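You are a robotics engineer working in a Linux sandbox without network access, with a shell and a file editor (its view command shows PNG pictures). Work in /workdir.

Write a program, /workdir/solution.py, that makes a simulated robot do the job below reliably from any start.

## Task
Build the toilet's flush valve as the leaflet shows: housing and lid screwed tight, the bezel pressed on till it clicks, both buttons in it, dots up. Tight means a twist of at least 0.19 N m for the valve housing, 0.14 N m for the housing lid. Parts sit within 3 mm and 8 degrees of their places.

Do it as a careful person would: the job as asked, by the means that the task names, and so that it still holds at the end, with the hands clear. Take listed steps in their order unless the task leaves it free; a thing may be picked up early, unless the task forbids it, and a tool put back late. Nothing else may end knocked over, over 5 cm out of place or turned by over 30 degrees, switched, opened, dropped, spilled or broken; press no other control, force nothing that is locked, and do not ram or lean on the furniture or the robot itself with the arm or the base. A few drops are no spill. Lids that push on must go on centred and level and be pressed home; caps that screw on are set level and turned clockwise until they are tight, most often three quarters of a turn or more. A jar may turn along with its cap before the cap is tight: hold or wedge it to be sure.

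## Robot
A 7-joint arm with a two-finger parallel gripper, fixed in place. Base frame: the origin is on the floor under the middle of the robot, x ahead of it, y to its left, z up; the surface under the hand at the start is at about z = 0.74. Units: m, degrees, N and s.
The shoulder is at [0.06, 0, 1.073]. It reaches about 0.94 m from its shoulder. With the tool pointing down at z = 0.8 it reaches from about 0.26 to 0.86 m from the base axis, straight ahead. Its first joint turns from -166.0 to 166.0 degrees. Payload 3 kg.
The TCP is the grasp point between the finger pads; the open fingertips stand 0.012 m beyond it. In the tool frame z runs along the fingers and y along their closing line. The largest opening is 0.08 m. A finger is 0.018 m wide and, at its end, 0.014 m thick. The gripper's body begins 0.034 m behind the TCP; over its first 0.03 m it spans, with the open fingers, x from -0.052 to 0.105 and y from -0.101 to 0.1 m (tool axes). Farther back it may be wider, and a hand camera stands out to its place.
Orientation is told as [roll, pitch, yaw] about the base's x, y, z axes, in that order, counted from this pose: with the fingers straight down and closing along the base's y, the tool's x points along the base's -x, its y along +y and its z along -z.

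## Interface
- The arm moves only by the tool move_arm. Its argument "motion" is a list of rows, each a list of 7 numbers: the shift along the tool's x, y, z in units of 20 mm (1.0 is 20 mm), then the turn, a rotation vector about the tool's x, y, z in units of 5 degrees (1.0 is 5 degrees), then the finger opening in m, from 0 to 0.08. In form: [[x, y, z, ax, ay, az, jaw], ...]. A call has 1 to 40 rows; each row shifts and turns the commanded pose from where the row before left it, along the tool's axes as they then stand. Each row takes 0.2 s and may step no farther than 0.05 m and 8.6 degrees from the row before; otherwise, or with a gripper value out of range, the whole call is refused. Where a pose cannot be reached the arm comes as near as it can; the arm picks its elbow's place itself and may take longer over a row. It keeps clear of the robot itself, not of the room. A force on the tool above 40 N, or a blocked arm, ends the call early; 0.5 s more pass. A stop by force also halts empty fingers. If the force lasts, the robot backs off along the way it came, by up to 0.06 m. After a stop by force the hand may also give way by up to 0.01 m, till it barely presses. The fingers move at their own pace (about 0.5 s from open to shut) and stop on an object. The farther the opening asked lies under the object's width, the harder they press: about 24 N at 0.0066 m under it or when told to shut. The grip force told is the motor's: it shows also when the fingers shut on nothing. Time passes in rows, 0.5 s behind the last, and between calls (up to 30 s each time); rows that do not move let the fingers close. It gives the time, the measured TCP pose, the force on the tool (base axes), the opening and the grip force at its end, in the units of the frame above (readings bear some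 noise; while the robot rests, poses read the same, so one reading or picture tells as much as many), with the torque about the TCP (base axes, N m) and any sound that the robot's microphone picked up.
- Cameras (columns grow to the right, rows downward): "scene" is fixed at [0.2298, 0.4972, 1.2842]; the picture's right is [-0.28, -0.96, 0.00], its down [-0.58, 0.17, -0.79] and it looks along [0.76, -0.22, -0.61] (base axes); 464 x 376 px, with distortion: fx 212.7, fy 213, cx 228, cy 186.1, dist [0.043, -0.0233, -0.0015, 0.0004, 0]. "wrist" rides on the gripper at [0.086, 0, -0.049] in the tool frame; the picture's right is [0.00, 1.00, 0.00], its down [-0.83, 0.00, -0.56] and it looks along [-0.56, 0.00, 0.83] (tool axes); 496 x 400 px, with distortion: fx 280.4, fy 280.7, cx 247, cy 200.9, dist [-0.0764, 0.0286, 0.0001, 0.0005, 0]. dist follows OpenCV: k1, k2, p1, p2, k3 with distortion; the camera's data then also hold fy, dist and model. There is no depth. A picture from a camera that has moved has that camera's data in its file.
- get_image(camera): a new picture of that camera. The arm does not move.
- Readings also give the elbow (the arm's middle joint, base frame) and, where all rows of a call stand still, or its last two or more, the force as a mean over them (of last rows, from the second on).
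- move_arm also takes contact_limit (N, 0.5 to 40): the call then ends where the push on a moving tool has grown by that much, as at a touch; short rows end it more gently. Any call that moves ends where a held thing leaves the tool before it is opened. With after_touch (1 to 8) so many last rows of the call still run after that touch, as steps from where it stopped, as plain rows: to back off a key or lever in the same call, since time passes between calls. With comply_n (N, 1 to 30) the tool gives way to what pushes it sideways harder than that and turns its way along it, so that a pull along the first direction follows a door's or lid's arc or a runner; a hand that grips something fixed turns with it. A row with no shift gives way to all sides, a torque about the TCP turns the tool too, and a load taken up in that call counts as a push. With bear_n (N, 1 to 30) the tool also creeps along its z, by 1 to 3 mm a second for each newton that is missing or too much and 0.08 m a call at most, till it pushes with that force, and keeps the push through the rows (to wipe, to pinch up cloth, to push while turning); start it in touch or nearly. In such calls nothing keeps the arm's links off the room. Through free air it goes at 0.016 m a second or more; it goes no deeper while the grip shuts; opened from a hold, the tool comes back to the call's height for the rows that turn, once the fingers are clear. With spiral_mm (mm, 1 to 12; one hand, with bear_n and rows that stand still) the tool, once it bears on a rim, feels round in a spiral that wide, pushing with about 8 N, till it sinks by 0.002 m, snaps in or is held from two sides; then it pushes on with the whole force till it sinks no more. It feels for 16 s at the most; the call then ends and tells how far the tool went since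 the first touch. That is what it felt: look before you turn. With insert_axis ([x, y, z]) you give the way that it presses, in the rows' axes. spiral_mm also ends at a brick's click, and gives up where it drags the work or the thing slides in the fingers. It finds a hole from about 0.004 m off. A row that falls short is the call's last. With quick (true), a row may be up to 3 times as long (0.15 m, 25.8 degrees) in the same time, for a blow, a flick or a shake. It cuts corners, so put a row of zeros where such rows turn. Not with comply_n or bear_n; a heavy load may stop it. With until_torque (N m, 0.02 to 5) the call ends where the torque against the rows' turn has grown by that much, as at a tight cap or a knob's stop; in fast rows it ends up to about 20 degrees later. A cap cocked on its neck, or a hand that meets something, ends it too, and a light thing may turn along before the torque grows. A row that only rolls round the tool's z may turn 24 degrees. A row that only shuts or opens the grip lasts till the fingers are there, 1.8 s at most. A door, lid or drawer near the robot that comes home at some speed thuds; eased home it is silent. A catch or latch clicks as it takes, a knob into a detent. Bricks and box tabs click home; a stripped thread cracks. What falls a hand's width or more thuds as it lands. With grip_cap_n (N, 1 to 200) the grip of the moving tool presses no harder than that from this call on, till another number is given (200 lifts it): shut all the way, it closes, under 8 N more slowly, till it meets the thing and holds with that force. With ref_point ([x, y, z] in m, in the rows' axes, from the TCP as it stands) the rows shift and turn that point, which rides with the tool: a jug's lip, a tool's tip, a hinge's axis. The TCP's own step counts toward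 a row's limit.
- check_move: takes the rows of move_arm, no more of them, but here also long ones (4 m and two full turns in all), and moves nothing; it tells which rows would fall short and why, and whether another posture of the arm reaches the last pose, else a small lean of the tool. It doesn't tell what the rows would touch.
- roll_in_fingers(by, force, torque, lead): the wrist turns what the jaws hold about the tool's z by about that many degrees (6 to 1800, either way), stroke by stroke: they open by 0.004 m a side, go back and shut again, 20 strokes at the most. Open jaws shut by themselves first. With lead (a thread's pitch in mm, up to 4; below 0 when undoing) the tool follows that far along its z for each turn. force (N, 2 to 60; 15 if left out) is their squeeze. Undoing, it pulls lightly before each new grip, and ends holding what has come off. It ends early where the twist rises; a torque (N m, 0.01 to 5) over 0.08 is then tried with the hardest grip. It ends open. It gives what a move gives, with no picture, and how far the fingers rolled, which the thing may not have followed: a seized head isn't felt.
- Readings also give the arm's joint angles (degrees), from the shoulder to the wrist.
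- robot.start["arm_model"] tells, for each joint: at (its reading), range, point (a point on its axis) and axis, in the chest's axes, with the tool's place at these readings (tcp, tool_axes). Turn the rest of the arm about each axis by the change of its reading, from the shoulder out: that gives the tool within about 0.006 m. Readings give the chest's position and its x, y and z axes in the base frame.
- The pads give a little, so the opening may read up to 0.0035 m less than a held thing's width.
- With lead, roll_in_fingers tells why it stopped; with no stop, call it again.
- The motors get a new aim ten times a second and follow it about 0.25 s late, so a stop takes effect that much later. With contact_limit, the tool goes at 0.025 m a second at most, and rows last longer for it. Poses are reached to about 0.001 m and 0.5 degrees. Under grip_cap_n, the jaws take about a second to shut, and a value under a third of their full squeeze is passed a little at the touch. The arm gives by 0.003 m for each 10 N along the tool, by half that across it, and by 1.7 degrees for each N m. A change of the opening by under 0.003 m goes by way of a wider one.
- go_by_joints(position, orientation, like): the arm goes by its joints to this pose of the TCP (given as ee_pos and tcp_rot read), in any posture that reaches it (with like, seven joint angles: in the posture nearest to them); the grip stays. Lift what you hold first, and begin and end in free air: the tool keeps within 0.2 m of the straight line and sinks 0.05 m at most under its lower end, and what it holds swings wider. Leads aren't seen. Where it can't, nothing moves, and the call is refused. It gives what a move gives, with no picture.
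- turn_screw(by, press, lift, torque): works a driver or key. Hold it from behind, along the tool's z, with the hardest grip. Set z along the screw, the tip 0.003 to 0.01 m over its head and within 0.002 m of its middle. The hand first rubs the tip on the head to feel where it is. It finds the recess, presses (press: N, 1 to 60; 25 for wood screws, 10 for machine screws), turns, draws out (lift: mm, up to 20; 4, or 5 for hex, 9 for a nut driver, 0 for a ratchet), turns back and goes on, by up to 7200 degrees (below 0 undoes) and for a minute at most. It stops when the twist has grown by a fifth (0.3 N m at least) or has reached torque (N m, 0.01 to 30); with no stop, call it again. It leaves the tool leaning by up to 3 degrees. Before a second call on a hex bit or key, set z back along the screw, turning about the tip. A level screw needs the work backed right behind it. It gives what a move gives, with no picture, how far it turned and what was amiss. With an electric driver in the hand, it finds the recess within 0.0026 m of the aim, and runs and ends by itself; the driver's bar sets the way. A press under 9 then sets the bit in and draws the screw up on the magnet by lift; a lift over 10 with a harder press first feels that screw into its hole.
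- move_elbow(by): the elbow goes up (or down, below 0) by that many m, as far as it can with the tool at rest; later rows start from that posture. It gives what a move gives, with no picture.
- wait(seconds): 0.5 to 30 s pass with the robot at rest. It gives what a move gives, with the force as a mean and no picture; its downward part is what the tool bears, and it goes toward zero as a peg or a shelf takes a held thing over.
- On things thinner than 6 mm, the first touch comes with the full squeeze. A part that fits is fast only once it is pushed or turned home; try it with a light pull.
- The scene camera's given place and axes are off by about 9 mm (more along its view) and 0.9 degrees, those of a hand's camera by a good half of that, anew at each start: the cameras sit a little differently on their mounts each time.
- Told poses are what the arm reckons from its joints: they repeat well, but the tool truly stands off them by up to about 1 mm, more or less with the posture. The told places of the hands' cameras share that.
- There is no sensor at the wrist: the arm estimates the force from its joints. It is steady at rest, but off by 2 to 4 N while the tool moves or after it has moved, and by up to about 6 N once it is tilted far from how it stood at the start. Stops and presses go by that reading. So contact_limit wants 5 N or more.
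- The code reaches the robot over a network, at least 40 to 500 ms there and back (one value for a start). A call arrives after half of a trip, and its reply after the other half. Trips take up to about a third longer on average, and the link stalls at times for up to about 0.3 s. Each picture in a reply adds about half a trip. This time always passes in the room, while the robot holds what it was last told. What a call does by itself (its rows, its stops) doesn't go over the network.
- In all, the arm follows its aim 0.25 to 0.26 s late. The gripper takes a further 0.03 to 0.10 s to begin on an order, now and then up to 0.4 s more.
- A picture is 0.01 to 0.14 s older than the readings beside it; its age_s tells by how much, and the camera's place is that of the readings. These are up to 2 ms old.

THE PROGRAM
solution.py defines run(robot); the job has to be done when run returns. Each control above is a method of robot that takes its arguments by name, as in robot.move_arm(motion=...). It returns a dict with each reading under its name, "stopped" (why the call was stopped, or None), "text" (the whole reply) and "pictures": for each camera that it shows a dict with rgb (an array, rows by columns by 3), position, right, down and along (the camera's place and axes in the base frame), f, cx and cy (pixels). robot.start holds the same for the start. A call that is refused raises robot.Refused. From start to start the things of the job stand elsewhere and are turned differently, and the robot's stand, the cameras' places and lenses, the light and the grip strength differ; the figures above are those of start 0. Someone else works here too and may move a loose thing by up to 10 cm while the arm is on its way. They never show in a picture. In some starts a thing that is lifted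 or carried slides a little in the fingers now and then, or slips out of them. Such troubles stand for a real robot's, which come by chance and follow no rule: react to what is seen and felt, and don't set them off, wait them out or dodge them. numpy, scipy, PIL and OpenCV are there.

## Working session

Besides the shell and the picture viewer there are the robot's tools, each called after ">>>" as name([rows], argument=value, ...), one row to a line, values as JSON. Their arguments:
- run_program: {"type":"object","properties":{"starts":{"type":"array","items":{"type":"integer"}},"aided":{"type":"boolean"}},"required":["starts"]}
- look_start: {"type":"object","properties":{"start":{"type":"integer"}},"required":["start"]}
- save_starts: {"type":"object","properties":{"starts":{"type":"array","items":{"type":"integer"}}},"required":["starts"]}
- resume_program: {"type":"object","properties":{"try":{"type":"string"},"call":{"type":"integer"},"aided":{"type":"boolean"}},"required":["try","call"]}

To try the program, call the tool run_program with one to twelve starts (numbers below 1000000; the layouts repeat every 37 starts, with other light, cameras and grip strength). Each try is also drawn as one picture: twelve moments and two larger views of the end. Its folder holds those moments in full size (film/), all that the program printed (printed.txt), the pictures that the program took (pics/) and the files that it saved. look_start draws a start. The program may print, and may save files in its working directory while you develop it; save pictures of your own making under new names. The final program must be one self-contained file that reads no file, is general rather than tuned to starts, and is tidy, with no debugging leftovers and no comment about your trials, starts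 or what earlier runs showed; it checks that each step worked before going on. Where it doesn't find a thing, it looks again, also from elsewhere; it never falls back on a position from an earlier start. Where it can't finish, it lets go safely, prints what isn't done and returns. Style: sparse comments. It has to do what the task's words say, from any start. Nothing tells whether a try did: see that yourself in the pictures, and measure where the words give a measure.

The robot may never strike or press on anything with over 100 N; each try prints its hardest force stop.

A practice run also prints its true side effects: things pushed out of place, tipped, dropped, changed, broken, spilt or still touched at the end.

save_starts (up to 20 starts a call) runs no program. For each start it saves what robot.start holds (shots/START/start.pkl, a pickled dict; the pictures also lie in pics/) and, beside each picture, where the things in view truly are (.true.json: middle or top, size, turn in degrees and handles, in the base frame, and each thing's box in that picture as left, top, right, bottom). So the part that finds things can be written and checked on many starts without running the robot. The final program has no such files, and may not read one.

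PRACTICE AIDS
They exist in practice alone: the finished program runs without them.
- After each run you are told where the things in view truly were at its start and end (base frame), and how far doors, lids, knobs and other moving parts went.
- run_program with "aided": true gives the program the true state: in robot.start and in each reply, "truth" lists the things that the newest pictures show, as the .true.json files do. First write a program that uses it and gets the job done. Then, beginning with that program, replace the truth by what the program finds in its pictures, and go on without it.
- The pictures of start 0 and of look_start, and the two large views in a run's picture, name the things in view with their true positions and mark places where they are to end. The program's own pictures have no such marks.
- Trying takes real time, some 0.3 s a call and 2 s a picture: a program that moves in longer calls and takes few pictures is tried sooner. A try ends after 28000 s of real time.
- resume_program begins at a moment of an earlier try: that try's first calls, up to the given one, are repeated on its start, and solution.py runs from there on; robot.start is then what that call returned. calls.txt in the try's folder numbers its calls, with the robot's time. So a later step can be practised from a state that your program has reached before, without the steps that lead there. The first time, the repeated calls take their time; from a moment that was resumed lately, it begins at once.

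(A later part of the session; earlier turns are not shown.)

```bash
cd /workdir; cat src/a_head.py src/b_view.py src/c_calib.py src/d_shapes.py
```

```text
"""Builds the toilet's flush valve on its base plate, as the leaflet shows.

Lengths are in mm and angles in degrees. A tool pose is [x, y, z, yaw, tilt],
the tilt being a turn about the line along which the fingers close.
"""
from collections import namedtuple
from contextlib import suppress
from itertools import islice, product

import cv2
import numpy as np
from scipy.optimize import least_squares
from scipy.spatial.transform import Rotation

TABLE = 740.0
SHOULDER = np.array([60.0, 0.0, 1073.0])
UPPER_ARM, FOREARM, ELBOW_CRANK = 326.6, 392.8, 0.215
WRIST_BACK, WRIST_ASIDE = 207.0, 88.0
YAW_RANGE = (-112.0, 202.0)
CAMERA_AT = np.array([86.1, 0.0, -49.2])
CAMERA_AXES = np.array([[0, 1, 0], [-0.8269, 0, -0.5623], [-0.5623, 0, 0.8269]]).T
OPEN = 80.0
UP = np.array([0.0, 0.0, 1.0])


class Trouble(Exception):
    """A step did not work out."""


class Lost(Trouble):
    """A part is nowhere to be seen."""


def turn(axis, degrees):
    c, s = np.cos(np.radians(degrees)), np.sin(np.radians(degrees))
    return np.array({"x": [[1, 0, 0], [0, c, -s], [0, s, c]],
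                     "y": [[c, 0, s], [0, 1, 0], [-s, 0, c]],
                     "z": [[c, -s, 0], [s, c, 0], [0, 0, 1]]}[axis])


def tool_axes(yaw, tilt):
    return turn("z", yaw) @ turn("y", tilt) @ np.diag([-1.0, 1.0, -1.0])


def unit(v):
    return v / (np.linalg.norm(v, axis=-1, keepdims=True) + 1e-12)


def wrap(degrees):
    return (degrees + 180.0) % 360.0 - 180.0


def heading(v):
    return np.degrees(np.arctan2(v[1], v[0]))


def towards(degrees):
    return turn("z", degrees)[:, 0]


def azimuth(point):
    return heading(point[:2] - SHOULDER[:2])


def polar(radius, degrees):
    return np.r_[SHOULDER[:2], TABLE] + radius * towards(degrees)


def blur(image, sigma):
    return cv2.GaussianBlur(image, (0, 0), sigma)


def sample(image, uv):
    flat = uv.reshape(-1, uv.shape[-2], 2).astype(np.float32)
    got = cv2.remap(image, flat, None, cv2.INTER_LINEAR)
    return got.reshape(uv.shape[:-1] + image.shape[2:])


class View:
    """One picture; mount is the shared correction to the told camera pose."""

    def __init__(self, picture, mount=None, gap=None):
        self.rgb = picture["rgb"].astype(np.float32)
        self.mount = np.zeros(6) if mount is None else mount
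        self.told_at = 1000 * np.array(picture["position"], float)
        self.told_axes = np.array([picture[k] for k in ("right", "down", "along")], float).T
        self.focal = np.array([picture["f"], picture.get("fy", picture["f"])])
        self.centre = np.array([picture["cx"], picture["cy"]])
        self.dist = np.array(picture.get("dist", np.zeros(5)), float)
        self.tool = Rotation.from_matrix(self.told_axes @ CAMERA_AXES.T).as_matrix()
        self.tcp = self.told_at - self.tool @ CAMERA_AT
        self.gap = gap
        self.frame = np.zeros(self.rgb.shape[:2], np.float32)
        self.frame[4:-3, 3:-3] = 1
        self.clear = self.clear_of_fingers(3.0)
        self.unexplained = np.ones_like(self.frame)
        self.smooth = blur(self.rgb, 0.6)
        log = np.log(self.smooth + 6)
        self.tones = np.dstack([log.mean(2), log[..., 0] - log[..., 2],
                                log[..., 1] - (log[..., 0] + log[..., 2]) / 2])

    def pose(self, mount=None):
        mount = self.mount if mount is None else mount
        return (self.told_at + self.told_axes @ mount[:3],
                self.told_axes @ Rotation.from_rotvec(np.radians(mount[3:6])).as_matrix())

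    def project(self, points):
        eye, axes = self.pose()
        seen = (points - eye) @ axes
        depth = np.maximum(seen[..., 2], 1.0)
        x, y = seen[..., 0] / depth, seen[..., 1] / depth
        k1, k2, p1, p2, k3 = self.dist
        r = np.minimum(x * x + y * y, 2.5)
        gain = 1 + r * (k1 + r * (k2 + r * k3))
        bent = [x * gain + 2 * p1 * x * y + p2 * (r + 2 * x * x),
                y * gain + 2 * p2 * x * y + p1 * (r + 2 * y * y)]
        return np.clip(np.stack(bent, -1) * self.focal + self.centre, -9999, 9999)

    def clear_of_fingers(self, margin):
        mask = self.frame.copy()
        outline = [(-1, 13), (15, 13), (32, -36), (5, -36), (-1, -9)]
        for side in (-1, 1) if self.gap is not None else ():
            corners = [(x, side * (self.gap / 2 + y + margin * np.sign(y - 6)), z + margin * np.sign(z))
                       for x in (-10 - margin, 10 + margin) for y, z in outline]
            uv = self.project(self.tcp + np.array(corners) @ self.tool.T)
            cv2.fillConvexPoly(mask, cv2.convexHull(np.int32(uv)), 0)
        return mask

    def covered(self, points):
        mask = cv2.fillConvexPoly(np.zeros_like(self.frame), cv2.convexHull(np.int32(self.project(points))), 1)
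        return cv2.dilate(mask, np.ones((5, 5)))


class Grid:
    """A square of level plane onto which pictures are flattened."""

    def __init__(self, middle, half, step):
        line = np.arange(-half, half + step / 2, step)
        self.xy = np.stack(np.meshgrid(middle[0] + line, middle[1] + line), -1)
        self.step = step

    def within(self, middle, radius):
        return np.linalg.norm(self.xy - middle[:2], axis=-1) < radius

    def pixels(self, view, z):
        size = len(self.xy)
        sparse = cv2.resize(self.xy, (size // 4, size // 4))
        return cv2.resize(view.project(np.dstack([sparse, np.full(sparse.shape[:2], z)])), (size, size))

    def ring_mean(self, image, inner, outer):
        n = int(outer / self.step + 1)
        radius = np.hypot(*np.mgrid[-n:n + 1, -n:n + 1]) * self.step
        kernel = np.clip((outer - radius) / self.step + 0.5, 0, 1)
        if inner > 0:
            kernel -= np.clip((inner - radius) / self.step + 0.5, 0, 1)
        return cv2.filter2D(image, -1, np.float32(kernel / kernel.sum()))

    def peaks(self, score, count, apart):
        score, found = score.copy(), []
        for _ in range(count):
            index = np.unravel_index(score.argmax(), score.shape)
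            found.append((float(score[index]), self.xy[index]))
            score[self.within(self.xy[index], apart)] = -np.inf
        return found


def base_candidates(view):
    """Places that look like a dark disc on a pale plate amid wood."""
    grid = Grid(SHOULDER, 900, 4.0)
    uv = grid.pixels(view, TABLE + 16)
    light, warmth, _ = np.moveaxis(sample(view.tones, uv), -1, 0)
    clear = sample(view.clear, uv)

    def mean(image, inner, outer):
        return grid.ring_mean(image * clear, inner, outer) / (grid.ring_mean(clear, inner, outer) + 1e-3)

    plate = mean(light, 48, 62)
    uneven = np.sqrt(np.maximum(mean(light * light, 48, 62) - plate ** 2, 0))
    contrast = plate - mean(light, 12, 38) - uneven
    wood = mean(warmth, 95, 125) - np.maximum(mean(warmth, 48, 62), mean(warmth, 12, 38))
    score = np.clip(contrast, 0, 1) * np.clip(wood / 0.2, 0, 1) * (grid.ring_mean(clear, 0, 62) > 0.8)
    return grid.peaks(score * (grid.within(SHOULDER, 850) & ~grid.within(SHOULDER, 300)), 2, 80)


def wood_mask(view):
    chroma = view.tones[..., 1:]
    usual = np.median(chroma[:280][view.clear[:280] > 0], axis=0)
    return np.float32((np.abs(blur(chroma, 1.0) - usual) < (0.2, 0.07)).all(2)) * view.clear


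def flattened_grain(view, grid, z):
    uv = grid.pixels(view, z)
    light = sample(np.log(view.rgb.mean(2) + 6), uv)
    wood = cv2.morphologyEx(np.uint8(sample(wood_mask(view), uv) > 0.9), cv2.MORPH_CLOSE, np.ones((3, 3)))
    wood = np.float32(cv2.erode(wood, np.ones((5, 5))))
    grain = (blur(light, 1.0) - blur(light * wood, 5) / (blur(wood, 5) + 1e-3)) * wood
    grain /= np.sqrt(blur(grain * grain, 12)) + 0.005
    near = grid.within(view.told_at, 1.5 * (view.told_at[2] - z))
    return np.uint8(np.clip(128 + 40 * grain, 0, 255)), np.uint8(cv2.erode(wood, np.ones((31, 31))) * near)


def grain_matches(flats):
    matches = []
    for i, (first, first_ok) in enumerate(flats):
        for j, (second, second_ok) in enumerate(flats[:i]):
            spots = cv2.goodFeaturesToTrack(first, 80, 0.02, 15, mask=first_ok & second_ok, blockSize=15)
            if spots is None:
                continue
            moved, found, _ = cv2.calcOpticalFlowPyrLK(first, second, spots, None, winSize=(31, 31), maxLevel=2)
            for a, b in zip(spots[found > 0].tolist(), moved[found > 0].tolist()):
                if min(b) > 0 and max(b) < len(second) - 1:
                    patches = cv2.getRectSubPix(first, (31, 31), a), cv2.getRectSubPix(second, (31, 31), b)
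                    if cv2.matchTemplate(*patches, cv2.TM_CCOEFF_NORMED)[0, 0] > 0.62:
                        matches.append((i, j, *a, *b))
    return np.array(matches).reshape(-1, 6)


def calibrate(views, middle):
    """Corrects the views' shared mount so that they agree on the table's grain.

    Returns the table's height, or None if the pictures do not settle it.
    """
    mount, table, grid = views[0].mount, TABLE, Grid(middle, 300, 1.0)

    def poses(trial):
        return [np.array(part) for part in zip(*(view.pose(trial) for view in views))]

    for _ in range(3):
        matches = grain_matches([flattened_grain(view, grid, table) for view in views])
        if len(matches) < 60:
            return None
        which = matches[:, :2].astype(int)
        spots = np.dstack([matches[:, 2:].reshape(-1, 2, 2) + grid.xy[0, 0], np.full(which.shape, table)])
        eyes, axes = poses(mount)
        rays = np.einsum("nkji,nkj->nki", axes[which], spots - eyes[which])

        def misfit(x):
            eyes, axes = poses(x)
            way, eye = np.einsum("nkij,nkj->nki", axes[which], rays), eyes[which]
            hit = eye[..., :2] + way[..., :2] * (TABLE + x[6] - eye[..., 2:]) / way[..., 2:]
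            return np.r_[2 * (hit[:, 0] - hit[:, 1]).ravel(), x / (5, 5, 5, 0.6, 0.6, 0.6, 2)]

        solved = least_squares(misfit, np.r_[mount, table - TABLE], loss="cauchy")
        mount[:], table = solved.x[:6], TABLE + solved.x[6]
    return table if np.median(np.abs(solved.fun)) < 1.5 else None


def part_axes(pose):
    return turn("z", pose[3]) @ turn("y", pose[4]) @ turn("z", pose[5])


def upright(place, spin=0.0):
    return np.r_[place, 0.0, 0.0, spin]


def placed(points, pose):
    return pose[:3] + points @ part_axes(pose).T


def circle(radius, count, middle=(0.0, 0.0)):
    angle = (np.arange(count) + 0.5) * 2 * np.pi / count
    return middle + radius * np.c_[np.cos(angle), np.sin(angle)]


def rectangle(x0, x1, y0, y1):
    return np.array([(x0, y0), (x1, y0), (x1, y1), (x0, y1)], float)


def outward(polygon):
    """Normals of a counter-clockwise polygon's sides."""
    return unit(np.roll(polygon, -1, 0) - polygon)[:, ::-1] * (1, -1)


def lifted(flat, z):
    return np.c_[flat, np.full(len(flat), z)]


class Turned:
    """A solid of revolution; the corners are (radius, height[, shows as a crease])."""

    def __init__(self, *corners):
        self.corners = np.array([corner[:2] for corner in corners], float)
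        self.crease = [len(corner) > 2 for corner in corners]
        self.normals = outward(self.corners)
        self.mask = np.zeros((500, 250), np.uint8)
        cv2.fillPoly(self.mask, [np.int32(4 * self.corners) + (0, 4)], 1)
        self.mask = cv2.erode(self.mask, np.ones((3, 3)))

    def inside(self, points):
        column = np.minimum(4 * np.hypot(points[..., 0], points[..., 1]) + 0.5, 249).astype(int)
        return self.mask[np.clip(4 * points[..., 2] + 4.5, 0, 499).astype(int), column] > 0

    def skin(self):
        sides = zip(self.corners, np.roll(self.corners, -1, 0), self.normals)
        rings = [ring for start, end, normal in sides if normal[0] > -0.5
                 for ring in np.linspace(start, end, int(np.linalg.norm(end - start) / 9) + 1, endpoint=False)]
        return np.concatenate([lifted(circle(radius, int(radius) + 2), z) for radius, z in rings])

    def edges(self, eye):
        for k, (radius, z) in enumerate(self.corners):
            if radius == 0:
                continue
            ring = circle(1, int(16 + 2 * radius))
            points = lifted(radius * ring, z)
            sight = np.c_[ring @ eye[:2] - radius, np.full(len(ring), eye[2] - z)]
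            before, after = self.normals[k - 1], self.normals[k]
            faces = (sight @ np.c_[before, after] > 0).sum(1)
            convex = before[0] * after[1] > before[1] * after[0]
            shown = (faces == 1) & convex | (faces == 2) & self.crease[k]
            yield points[shown], lifted(ring[:, ::-1] * (-1, 1), 0)[shown]
            top, span = self.corners[(k + 1) % len(self.corners), 1], np.hypot(*eye[:2])
            for side in (-1, 1) if after[0] > 0.999 and span > 1.3 * radius else ():
                graze = radius * towards(heading(eye) + side * np.degrees(np.arccos(radius / span)))
                heights = np.arange(z + 2, top - 1, 2.5)
                yield graze + np.outer(heights, UP), np.tile(UP, (len(heights), 1))


class Prism:
    """An upright convex prism with chamfered ends; without height, a mere outline."""

    def __init__(self, outline, bottom, top, spacing=1.5, chamfer=0.0):
        self.bottom, self.top, self.chamfer = bottom, top, chamfer
        self.outline, self.normals = outline, outward(outline)
        closed = np.r_[outline, outline[:1]]
        length = np.r_[0, np.cumsum(np.linalg.norm(np.diff(closed, axis=0), axis=1))]
        steps = np.arange(spacing / 2, length[-1], spacing)
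        self.rim = np.c_[np.interp(steps, length, closed[:, 0]), np.interp(steps, length, closed[:, 1])]
        self.rim_normals = self.normals[np.searchsorted(length, steps) - 1]

    def inside(self, points):
        within = (points[..., 2] > self.bottom + 0.3) & (points[..., 2] < self.top - 0.3 - self.chamfer)
        limits = (self.outline * self.normals).sum(1) - 0.3
        within[within] = (points[within][:, :2] @ self.normals.T < limits).all(1)
        return within

    def skin(self):
        rings = np.r_[self.rim[::3], self.rim[::6] / 2]
        return np.concatenate([lifted(rings, z) for z in np.linspace(self.bottom, self.top, 4)])

    def edges(self, eye):
        cut, tangents = self.chamfer, lifted(self.rim_normals[:, ::-1] * (-1, 1), 0)
        facing = ((eye[:2] - self.rim) * self.rim_normals).sum(1)
        upper, lower = facing > self.top - eye[2], facing > eye[2] - self.bottom
        rims = [(0, self.top - cut, upper), (cut, self.top, ~upper),
                (0, self.bottom + cut, (facing > 0) & ~lower), (cut, self.bottom, lower)]
        for inset, z, shown in rims if self.top > self.bottom else rims[:2]:
            yield lifted(self.rim - inset * self.rim_normals, z)[shown], tangents[shown]
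        front = ((eye[:2] - self.outline) * self.normals).sum(1) > 0
        heights = np.arange(self.bottom + 2, self.top - 1, 1.2)
        for corner in self.outline[front != np.roll(front, 1)]:
            yield np.r_[corner, 0] + np.outer(heights, UP), np.tile(UP, (len(heights), 1))


def sleeve(bore, radius, height, chamfer):
    return Turned((bore + chamfer, 0), (radius - chamfer, 0), (radius, chamfer), (radius, height - chamfer),
                  (radius - chamfer, height), (bore + chamfer, height), (bore, height - chamfer), (bore, chamfer))


def button(flat, half_width, dots):
    """A slice of the round button face, its origin midway between the dots."""
    side = np.sign(dots[0][0])
    arc = np.linspace(-1, 1, 17) * np.arcsin(half_width / 22.4)
    outline = side * np.r_[[(side * flat, -half_width)], 22.4 * np.c_[np.cos(arc), np.sin(arc)],
                           [(side * flat, half_width)]]
    middle = np.mean(dots, axis=0)
    marks = [Prism(circle(3.6, 24, dot - middle), 26, 26, 0.8) for dot in dots]
    return [Prism(outline - middle, 0, 26.2, chamfer=1.4)] + marks


SHAPES = {
    "base": [Turned((0, 11), (42, 11), (42, 16), (40, 16), (40, 21, 1), (34, 21), (34, 29.5, 1), (28.5, 29.5, 1),
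                    (28.5, 20), (20, 20), (20, 30, 1), (15.75, 30, 1), (15.75, 20), (5, 20), (5, 83), (3.5, 85), (0, 85))],
    "plate": [Prism(rectangle(-65, 65, -65, 65), 0, 11.5, 5)]
             + [Prism(rectangle(-12.5, 12.5, y, y + 24), 2, 2, 3) for y in (-85, 61)],
    "washer": [sleeve(5.5, 21.5, 8, 0.6)],
    "tube": [Turned((6, 0), (20, 0), (20, 4.4), (10.5, 4.4), (10.5, 86.5), (8.9, 88.2), (6, 88.2))],
    "blue": [sleeve(11, 21.5, 30, 1.5)],
    "green": [sleeve(11, 19.5, 20, 1.5)],
    "housing": [Turned((22.5, 0), (27.4, 0), (27.4, 12), (28, 12), (28, 80.4), (25.5, 80.4, 1), (25.5, 91.6, 1),
                       (22.5, 91.6, 1), (22.5, 80.3, 1))],
    "lid": [Turned((26, 0), (28.8, 0), (29.5, 0.7), (29.5, 14.6), (27.9, 16.2), (16, 16.2), (16, 32.7, 1),
                   (15, 33.7), (10, 33.7, 1), (10, 12), (26, 12))],
    "bezel": [Turned((16, 0), (20.6, 0), (20.6, 16), (27, 18), (27, 32.8, 1), (26, 33.8), (24.2, 33.8),
                     (23.2, 32.6, 1), (23.2, 18.3), (0, 18.3), (0, 14), (16, 14)),
              Prism(rectangle(-6.5, -3.6, -22.5, 22.5), 18.3, 31.5)],
    "small": button(-7.3, 18.5, [(-14.9, 0.0)]),
    "large": button(-2.7, 21.1, [(9.8, -5.5), (9.8, 5.5)]),
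}
RADIUS = dict(washer=21.5, tube=20, blue=21.5, green=19.5, housing=28, lid=29.5, bezel=27, small=21, large=25)
HEIGHT = dict(washer=8, tube=88, blue=30, green=20, housing=92, lid=34, bezel=34, small=26, large=26)
# Along the bezel's x: a button's origin from the bezel's middle, and its flat ends from that origin.
BUTTONS = dict(small=(-14.9, 4.9), large=(9.8, -7.4))
ORIENTED = ("bezel", *BUTTONS)
PLATE = 11.5
SKIN = {name: solids[0].skin() for name, solids in SHAPES.items()}
# The tilts at which each part may come to rest after a fall, and where along its axis it is then gripped.
TIPPED = dict(washer={90: 4}, tube={96.6: 73}, blue={90: 21}, green={90: 15}, housing={90: 80, 180: 12},
              lid={90: 12, 125: 12, 180: 10}, bezel={70: 26, 90: 26, 180: 24},
              small={90: 20, -90: 20, 180: 6}, large={90: 20, -90: 20, 180: 6})
# From how far off upright each part, let go, still comes to stand.
STEADY = dict(washer=45, tube=9, blue=27, green=30, housing=12, lid=42, bezel=22, small=11, large=20)


def nearest_rest(name, pose):
    return min((0, *TIPPED[name]), key=lambda tilt: abs(wrap(tilt - pose[4])))


def is_tipped(pose):
    return abs(wrap(pose[4])) > 6


def middle_of(name, pose):
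    return placed(HEIGHT[name] / 2 * UP, pose)


def bottom_of(name, pose):
    return placed(SKIN[name], pose)[:, 2].min()


def resting(name, place, yaw, tilt, spin=0.0):
    """The pose of a part that touches the place's level with its middle over the place."""
    if tilt == 0:
        return upright(place, yaw + spin)
    pose = np.r_[0.0, 0.0, 0.0, yaw, tilt, spin]
    pose[:3] = place - np.r_[middle_of(name, pose)[:2], bottom_of(name, pose)]
    return pose


def told_from(yaw, name, pose):
    """The pose nearest to the given one that tilts only along that yaw."""
    axes = turn("z", -yaw) @ part_axes(pose)
    tilt = np.degrees(np.arctan2(axes[0, 2], axes[2, 2]))
    told = np.r_[pose[:3], yaw, tilt, heading(turn("y", -tilt) @ axes[:, 0])]
    told[:3] += middle_of(name, pose) - middle_of(name, told)
    return told
```

```bash
cd /workdir; cat src/e_fit.py src/f_find.py src/g_arm.py
```

```text
def behind_fingers(view, points):
    x, y, z = np.moveaxis((points - view.tcp) @ view.tool, -1, 0)
    out = np.abs(y) - view.gap / 2
    return (np.abs(x) < 11) & (z < 13.5) & (out > np.clip(-9 - z, 0, 30) / 4 - 0.5) & (out < 20 - z / 3)


def in_sight(view, points, things):
    rays = points[:, None] + unit(view.pose()[0] - points)[:, None] * np.geomspace(1.2, 170, 46)[:, None]
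    hidden = behind_fingers(view, rays).any(1) | (sample(view.frame, view.project(points)[None])[0] < 1)
    for name, pose in things:
        local = (rays - pose[:3]) @ part_axes(pose)
        for solid in SHAPES[name]:
            hidden |= solid.inside(local).any(1)
    return ~hidden


def visible_edges(view, names, pose, others):
    """Edge points and tangents, in their own frame, that the view can see of the named shapes."""
    eye, axes = view.pose()[0], part_axes(pose)
    pieces = [edge for name in names for solid in SHAPES[name] for edge in solid.edges((eye - pose[:3]) @ axes)]
    points, tangents = (np.concatenate(column) for column in zip(*pieces))
    shown = in_sight(view, placed(points, pose), [(name, pose) for name in names] + list(others))
    return points[shown], tangents[shown]


def discount(view, names, pose, others):
    """Keeps the edges of a known thing from counting as evidence for anything else."""
    points, tangents = visible_edges(view, names, pose, others)
    strokes = view.project(placed(np.stack([points - 3 * tangents, points + 3 * tangents], 1), pose))
    cv2.polylines(view.unexplained, np.int32(strokes.round()), False, 0, 5)


def edge_evidence(view, points, tangents, pose, steps, reach):
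    """How edge-like the picture is across each edge point, and how each step moves that point."""
    def pixels(local, trial):
        return view.project(placed(local, trial))

    uv = pixels(points, pose)
    along = unit(pixels(points + 0.2 * tangents, pose) - uv)
    across = along[:, ::-1] * (1, -1)
    spots = uv[:, None] + np.arange(-reach, reach + 0.1, 0.5)[:, None] * across[:, None]
    colour = sum(sample(view.smooth, spots + shift * along[:, None]) for shift in (-1.2, 0, 1.2)) / 3
    slope = np.linalg.norm(np.gradient(colour, 0.5, axis=1), axis=2) * sample(view.unexplained, spots)
    scale = 0.08 * (colour.mean((1, 2))[:, None] + 40)
    moves = np.array([((pixels(points, pose + 0.1 * step) - uv) * across).sum(1) / 0.1 for step in steps]).T
    return slope / scale, moves


def nearest_peaks(slope, expected):
    """For each row the offset (pixels) and weight of the likeliest edge near the expected one."""
    middle, left, right = slope[:, 1:-1], slope[:, :-2], slope[:, 2:]
    offsets = (np.arange(middle.shape[1]) - (middle.shape[1] - 1) / 2) / 2
    offsets = offsets + np.clip((left - right) / (left + right - 2 * middle - 1e-6), -1, 1) / 4
    weight = middle ** 2 / (1 + middle ** 2) * (middle >= left) * (middle > right)
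    best = (weight * np.exp(-((offsets - expected[:, None]) / 1.5) ** 2)).argmax(1)
    rows = np.arange(len(slope))
    return offsets[rows, best], weight[rows, best]


def fit(names, pose, views, slack, others=(), search=(), pivot=0.0):
    """Lays the shapes' edges on those in the pictures; returns the pose and the share of edges matched.

    slack is how far the pose may be off (along and across its yaw, up, and in its three angles, which turn
    about the height pivot on its axis), and search lists which of these to scan over that range first.
    """
    pose, slack, steps, total = np.array(pose, float), np.array(slack) + 1e-4, np.eye(6), np.zeros(6)
    steps[:3, :3] = turn("z", pose[3]).T
    steps[3, :3] = -np.radians(pivot) * np.cross(UP, part_axes(pose)[:, 2])
    steps[4, :3] = -np.radians(pivot) * turn("z", pose[3]) @ turn("y", pose[4])[:, 0]
    for scan in [search] * bool(search) + [()] * 3:
        edges = [(view, *visible_edges(view, names, pose + total @ steps, others)) for view in views]
        found = [edge_evidence(*edge, pose + total @ steps, steps, 40 if scan else 5)
                 for edge in edges if len(edge[1]) > 15]
        if not found:
            return pose, 0.0
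        slope, moves = (np.concatenate(column) for column in zip(*found))
        change = best_shift(slope, moves, slack, scan) if scan else np.zeros(6)
        for _ in range(0 if scan else 4):
            offset, weight = nearest_peaks(slope, moves @ change)
            weight = weight / (1 + ((offset - moves @ change) / 0.7) ** 2) ** 2
            change = np.linalg.solve(moves.T * weight @ moves + np.diag(slack ** -2),
                                     moves.T * weight @ offset - total / slack ** 2)
        total += change
    return pose + total @ steps, float(weight.mean())


def best_shift(slope, moves, slack, scan):
    few = slice(None, None, len(slope) // 400 + 1)
    strength, moves = slope[few] / (1 + slope[few]), moves[few]
    strength = strength - cv2.blur(strength, (15, 1))
    counts = np.clip(slack * np.abs(moves).mean(0) * 1.5, 2, 24 if len(scan) < 3 else 10).astype(int)
    lines = [np.linspace(-1, 1, 2 * counts[k] + 1) * slack[k] if k in scan else [0.0] for k in range(6)]
    shifts = np.stack(np.meshgrid(*lines), -1).reshape(-1, 6)
    columns = np.clip(2 * shifts @ moves.T + slope.shape[1] / 2, 0, slope.shape[1] - 1).astype(int)
    return shifts[strength[np.arange(len(strength)), columns].sum(1).argmax()]


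# Rings that each part fills: colour ("-" for any other), height, inner and outer radius, share expected.
LOOKS = {
    "washer": [("red", 8, 8, 19, 1), ("-red", 4, 27, 33, 1)],
    "tube": [("white", 88, 6.5, 10, 0.9), ("-white", 88, 0, 4, 0.9), ("white", 5, 12, 18, 0.8)],
    "blue": [("blue", 30, 13, 19, 1), ("blue", 3, 14, 19, 0.7), ("-blue", 15, 31, 37, 1)],
    "green": [("green", 20, 13, 18, 1), ("green", 3, 14, 17, 0.7), ("-green", 10, 27, 33, 1)],
    "housing": [("white", 92, 22.5, 26, 0.9), ("-white", 92, 0, 19, 0.6), ("grey", 45, 24, 27, 0.8),
                ("grey", 5, 22, 26, 0.8)],
    "lid": [("dark", 34, 0, 15, 0.9), ("dark", 15, 17, 28, 1), ("dark", 2, 17, 28, 1), ("-dark", 8, 37, 44, 1)],
    "bezel": [("grey", 33, 0, 26, 1), ("dark", 30, 0, 20, 0.3), ("-dark", 33, 24, 27, 0.9), ("-grey", 33, 31, 37, 0.9)],
    "small": [("green", 26, 0, 3, 0.6), ("-green", 26, 6, 12, 1), ("grey", 26, 5, 8, 0.5)],
    "large": [("blue", 26, 2, 9, 0.25), ("-blue", 26, 11, 20, 1), ("grey", 26, 9, 12, 0.7)],
}
COLOUR = dict(washer="red", tube="grey", blue="blue", green="green", housing="grey", lid="dark", bezel="grey",
              small="grey", large="grey")
# Coloured points that tell a part's top from its foot.
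MARKS = dict(small=("green", lifted(circle(1.5, 6), 26.2)),
             large=("blue", lifted(np.r_[circle(1.5, 3, (0, -5.5)), circle(1.5, 3, (0, 5.5))], 26.2)),
             housing=("white", lifted(circle(25.8, 24), 86)))
LEAFLET_WIDTH, LEAFLET_DEPTH, LEAFLET_HEIGHT, LEAFLET_LEAN = 420, 195, 265, 25


def ramp(value, low, high):
    return np.clip((value - low) / (high - low), 0, 1)


def colours(view, wood):
    """How much each pixel is of each colour, judged against the tones of the table's wood."""
    light, warmth, green = np.moveaxis(view.tones - np.float32(wood), -1, 0)
    found = {"red": ramp(-green, 0.15, 0.3) * ramp(warmth, 0.2, 0.45),
             "blue": ramp(-warmth, 0.55, 0.95), "green": ramp(green, 0.1, 0.3),
             "wood": ramp(np.abs(warmth), 0.22, 0.14) * ramp(np.abs(green), 0.1, 0.05)}
    found["grey"] = ramp(-warmth, 0.08, 0.22) * ramp(-warmth, 0.95, 0.65) * (1 - found["green"])
    found["white"] = found["grey"] * ramp(light, -0.1, 0.2)
    found["dark"] = found["grey"] * ramp(-light, 0.3, 0.6)
    return found


def likeness(name, views, wood, grid, floor):
    """For each place of the grid, how much it looks like the part standing at that height."""
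    total, count = 0, 0
    for view in views:
        painted, score, clear = colours(view, wood), 1, 1
        for colour, height, inner, outer, share in LOOKS[name] + [("wood", 0, RADIUS[name] + 5, RADIUS[name] + 15, 0.5)]:
            uv = grid.pixels(view, floor + height)
            image = 1 - painted[colour[1:]] if colour[0] == "-" else painted[colour]
            seen = grid.ring_mean(sample(view.clear, uv), inner, outer)
            filled = grid.ring_mean(sample(image * view.clear, uv), inner, outer) / (seen + 0.01) / share
            score, clear = score * np.minimum(filled, 0.9 + 0.1 * filled), np.minimum(clear, seen)
        weight = ramp(clear, 0.5, 0.9)
        total, count = total + weight * score, count + weight
    return total / (count + 0.2)


def nearest_views(views, place, count):
    showing = [view for view in views if sample(view.clear, view.project(place + np.outer([0, 30], UP))[None]).min() > 0]
    return sorted(showing, key=lambda view: np.linalg.norm(view.told_at - place))[:count]


def fit_standing(name, place, views, others=()):
    """The pose of a part that stands near the place, turned any way, and how well it fits."""
    pose, match = upright(place), 0.0
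    if name not in BUTTONS:
        pose, match = fit([name], pose, views, (9, 9, 0, 0, 0, 0), others, (0, 1))
    if name in ORIENTED:
        tries = [fit([name], upright(pose[:3], spin), views, (2, 2, 0, 0, 0, 12), others, (0, 1, 5))
                 for spin in range(0, 360, 24)]
        pose, match = max(tries, key=lambda found: found[1])
    return pose, match


def locate(name, views, wood, grid, floor, allowed):
    """The pose of the part if the views show it standing on the table, else None."""
    best, most = None, 0.16
    for score, xy in grid.peaks(likeness(name, views, wood, grid, floor) * allowed, 3, 25):
        if 0.7 * score > most:
            place = np.r_[xy, floor]
            pose, match = fit_standing(name, place, nearest_views(views, place, 3))
            if score * match > most and match > 0.25:
                best, most = pose, score * match
    return best


def traces(name, views, wood, grid, floor, known, plate):
    """Middles of the patches of the part's colour that no known thing accounts for, the largest first."""
    total, count = 0, 0
    for view in views:
        free = view.clear * (1 - np.max([view.covered(points) for points in known], axis=0))
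        own, pale = colours(view, wood)[COLOUR[name]] * free, view.covered(plate) * free > 0
        if pale.any():
            tones = view.tones[pale]
            own[pale] *= ramp(np.linalg.norm(tones - np.median(tones, axis=0), axis=1), 0.1, 0.25)
        uv = grid.pixels(view, floor + min(RADIUS[name], HEIGHT[name] / 2))
        total, count = total + sample(own, uv), count + sample(free, uv)
    share = blur(total / (count + 0.3), 3 / grid.step)
    _, _, stats, middles = cv2.connectedComponentsWithStats(np.uint8(share > 0.45))
    areas = stats[:, cv2.CC_STAT_AREA] * grid.step ** 2
    return [np.r_[grid.xy[0, 0] + grid.step * middles[k], floor] for k in np.argsort(-areas)
            if 80 < areas[k] < 4 * RADIUS[name] * (HEIGHT[name] + RADIUS[name])]


def mark_evidence(name, pose, views, painted, others):
    """Above zero where the part's marks show at its top, below zero where they show at its foot."""
    colour, points = MARKS[name]
    evidence = 0.0
    for sign, end in ((1, points), (-1, points * (1, 1, -1) + HEIGHT[name] * UP)):
        spots = placed(end, pose)
        shown = np.array([in_sight(view, spots, [(name, pose), *others]) for view in views])
        seen = np.array([sample(paint[colour], view.project(spots)[None])[0] for view, paint in zip(views, painted)])
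        evidence += sign * (seen[shown] - 0.25).sum() / (shown.sum() + 2)
    return evidence


def fit_fallen(name, places, views, wood, others):
    """The pose of a part at rest near one of the places, and how well it fits.

    Several places mean ground of several heights, on which the part may also lean.
    """
    painted, pivot = [colours(view, wood) for view in views], HEIGHT[name] / 2

    def rated(pose, slack, scan):
        pose, match = fit([name], pose, views, slack, others, scan, pivot)
        return match + (0.2 * mark_evidence(name, pose, views, painted, others) if name in MARKS else 0), match, pose

    def best(tries, count):
        return sorted(tries, key=lambda found: -found[0])[:count]

    tries = best([rated(resting(name, place, yaw, tilt), (max(8, HEIGHT[name] / 3), 8, 0, 10, 0, 0), (0, 1, 3))
                  for place in places for tilt in (0, *TIPPED[name])
                  for yaw in range(0, 360, 20 if tilt % 180 or name in ORIENTED else 360)], 6)
    tries = best(tries + [rated(pose, (3, 3, 0, 4, 0, 0), (0, 1)) for _, _, pose in tries], 6)
    if len(places) > 1:
        leaning = tries + [(0, 0, resting(name, places[0] + 6 * UP, yaw, tilt))
                           for yaw in range(0, 360, 45) for tilt in (15, 35) if HEIGHT[name] < 40]
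        for slack, scan in (((4, 4, 9, 5, 16, 0), (0, 2, 4)), ((5, 5, 2, 12, 4, 0), (0, 1, 3))) * 2:
            leaning = best([rated(pose, slack, scan) for _, _, pose in leaning], 8)
        tries = best(tries + [found for found in leaning if found[0] > 1.15 * tries[0][0]], 1)
    _, match, pose = tries[0]
    return (pose if is_tipped(pose) else upright(pose[:3], pose[3] + pose[5])), match


def seen_as(colour, views, wood, grid, floor):
    """For each view, how much each place of the grid is of the colour, and whether it shows at all."""
    pixels = [grid.pixels(view, floor) for view in views]
    return (np.array([sample(colours(view, wood)[colour] * view.clear, uv) for view, uv in zip(views, pixels)]),
            np.array([sample(view.clear, uv) for view, uv in zip(views, pixels)]))


def locate_leaflet(views, wood, base):
    """The middle of the leaflet's lower edge and the way that it leans: (x, y, heading)."""
    grid = Grid(base, 640, 4.0)
    bare, shown = seen_as("wood", views, wood, grid, base[2])
    bare, shown = bare.max(0), shown.max(0)
    paper = seen_as("white", views, wood, grid, base[2])[0].max(0) * (1 - bare)
    offsets = 4.0 * np.dstack(np.mgrid[-66:67, -66:67][::-1])
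    best = (0.9, None)
    for facing in np.arange(-80, 81, 2) + azimuth(base):
        back, aside = offsets @ towards(facing)[:2], np.abs(offsets @ towards(facing + 90)[:2]) - LEAFLET_WIDTH / 2
        face = (back > 0) & (back < 40) & (aside < 0)
        around = (back > -30) & (back < 40) & (aside < 40) & ~face
        score = cv2.filter2D(paper - bare, -1, np.float32(face / face.sum() - around / around.sum()))
        value, xy = grid.peaks(score * grid.within(base, 420), 1, 1)[0]
        best = max(best, (value, np.r_[xy, facing]), key=lambda entry: entry[0])
    return best[1]


class Arm:
    """Moves the tool, in the frame in which the hand camera's place is told."""

    def __init__(self, robot):
        self.robot = robot
        self.mount = np.zeros(6)
        self.offset = np.zeros(3)
        self.jaw = OPEN
        self.heard = []
        self.note(robot.start)
        self.sync()

    def note(self, reply):
        self.reply = reply
        self.gap = 1000 * reply["finger_gap"]
        self.heard += [line for line in reply.get("text", "").splitlines() if line.startswith("heard")]
        return reply

    def measured(self):
        return 1000 * np.array(self.reply["ee_pos"]) - self.offset

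    def sync(self, position=None, axes=None):
        if position is None:
            position = self.measured()
            axes = Rotation.from_euler("xyz", self.reply["tcp_rot"], degrees=True).as_matrix() @ tool_axes(0, 0)
        rough = azimuth(position) - self.reply["joint angles"][6]
        yaw = rough + wrap(heading(axes[:, 1]) - 90 - rough)
        tilt = np.degrees(np.arctan2(-axes[:, 2] @ towards(yaw), -axes[2, 2]))
        self.pose, self.axes = np.r_[position, yaw, tilt], axes

    def rows(self, poses, speed):
        rows, pose, axes = [], self.pose, self.axes
        for goal in poses:
            span = goal - pose
            count = int(max(np.linalg.norm(span[:3]) / (0.2 * speed), np.hypot(*span[3:]) / 8) + 1)
            for k in range(1, count + 1):
                new = tool_axes(*(pose + span * k / count)[3:])
                spin = np.degrees(Rotation.from_matrix(axes.T @ new).as_rotvec())
                parts = int(np.linalg.norm(spin) / 8.5 + 1)
                row = np.r_[span[:3] @ axes / 20 / count / parts, spin / 5 / parts, self.jaw / 1000]
                rows += [row.tolist()] * parts
                axes = new
            pose = goal
        return rows

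    def move(self, *poses, speed=200, **options):
        """Goes through the poses; tells whether it got to the last one."""
        poses = [np.array(pose, float) for pose in poses]
        rows = self.rows(poses, speed)
        for first in range(0, len(rows), 40):
            reply = self.note(self.robot.move_arm(motion=rows[first:first + 40], **options))
            if reply["stopped"] or "out of reach" in reply["text"]:
                self.sync()
                if reply["stopped"] or first + 40 < len(rows):
                    return False
                return np.linalg.norm(self.pose - poses[-1]) < 3
        self.pose, self.axes = poses[-1], tool_axes(*poses[-1][3:])
        return True

    def stay(self, rows=1, **options):
        return self.note(self.robot.move_arm(motion=[[0.0] * 6 + [self.jaw / 1000]] * rows, **options))

    def grip(self, opening, cap=200):
        self.jaw = float(min(opening, OPEN))
        self.stay(3 if cap == 200 else 7, grip_cap_n=cap)

    def look(self):
        self.stay()
        view = View(self.robot.get_image(camera="wrist")["pictures"]["wrist"], self.mount, self.gap)
        self.offset += self.measured() - view.tcp
        self.sync(view.tcp, view.tool)
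        return view


def viewpoint(target, distance, yaw, tilt):
    """The tool pose from which the camera has the target in its middle."""
    return np.r_[target - tool_axes(yaw, tilt) @ (CAMERA_AT + distance * CAMERA_AXES[:, 2]), yaw, tilt]
```

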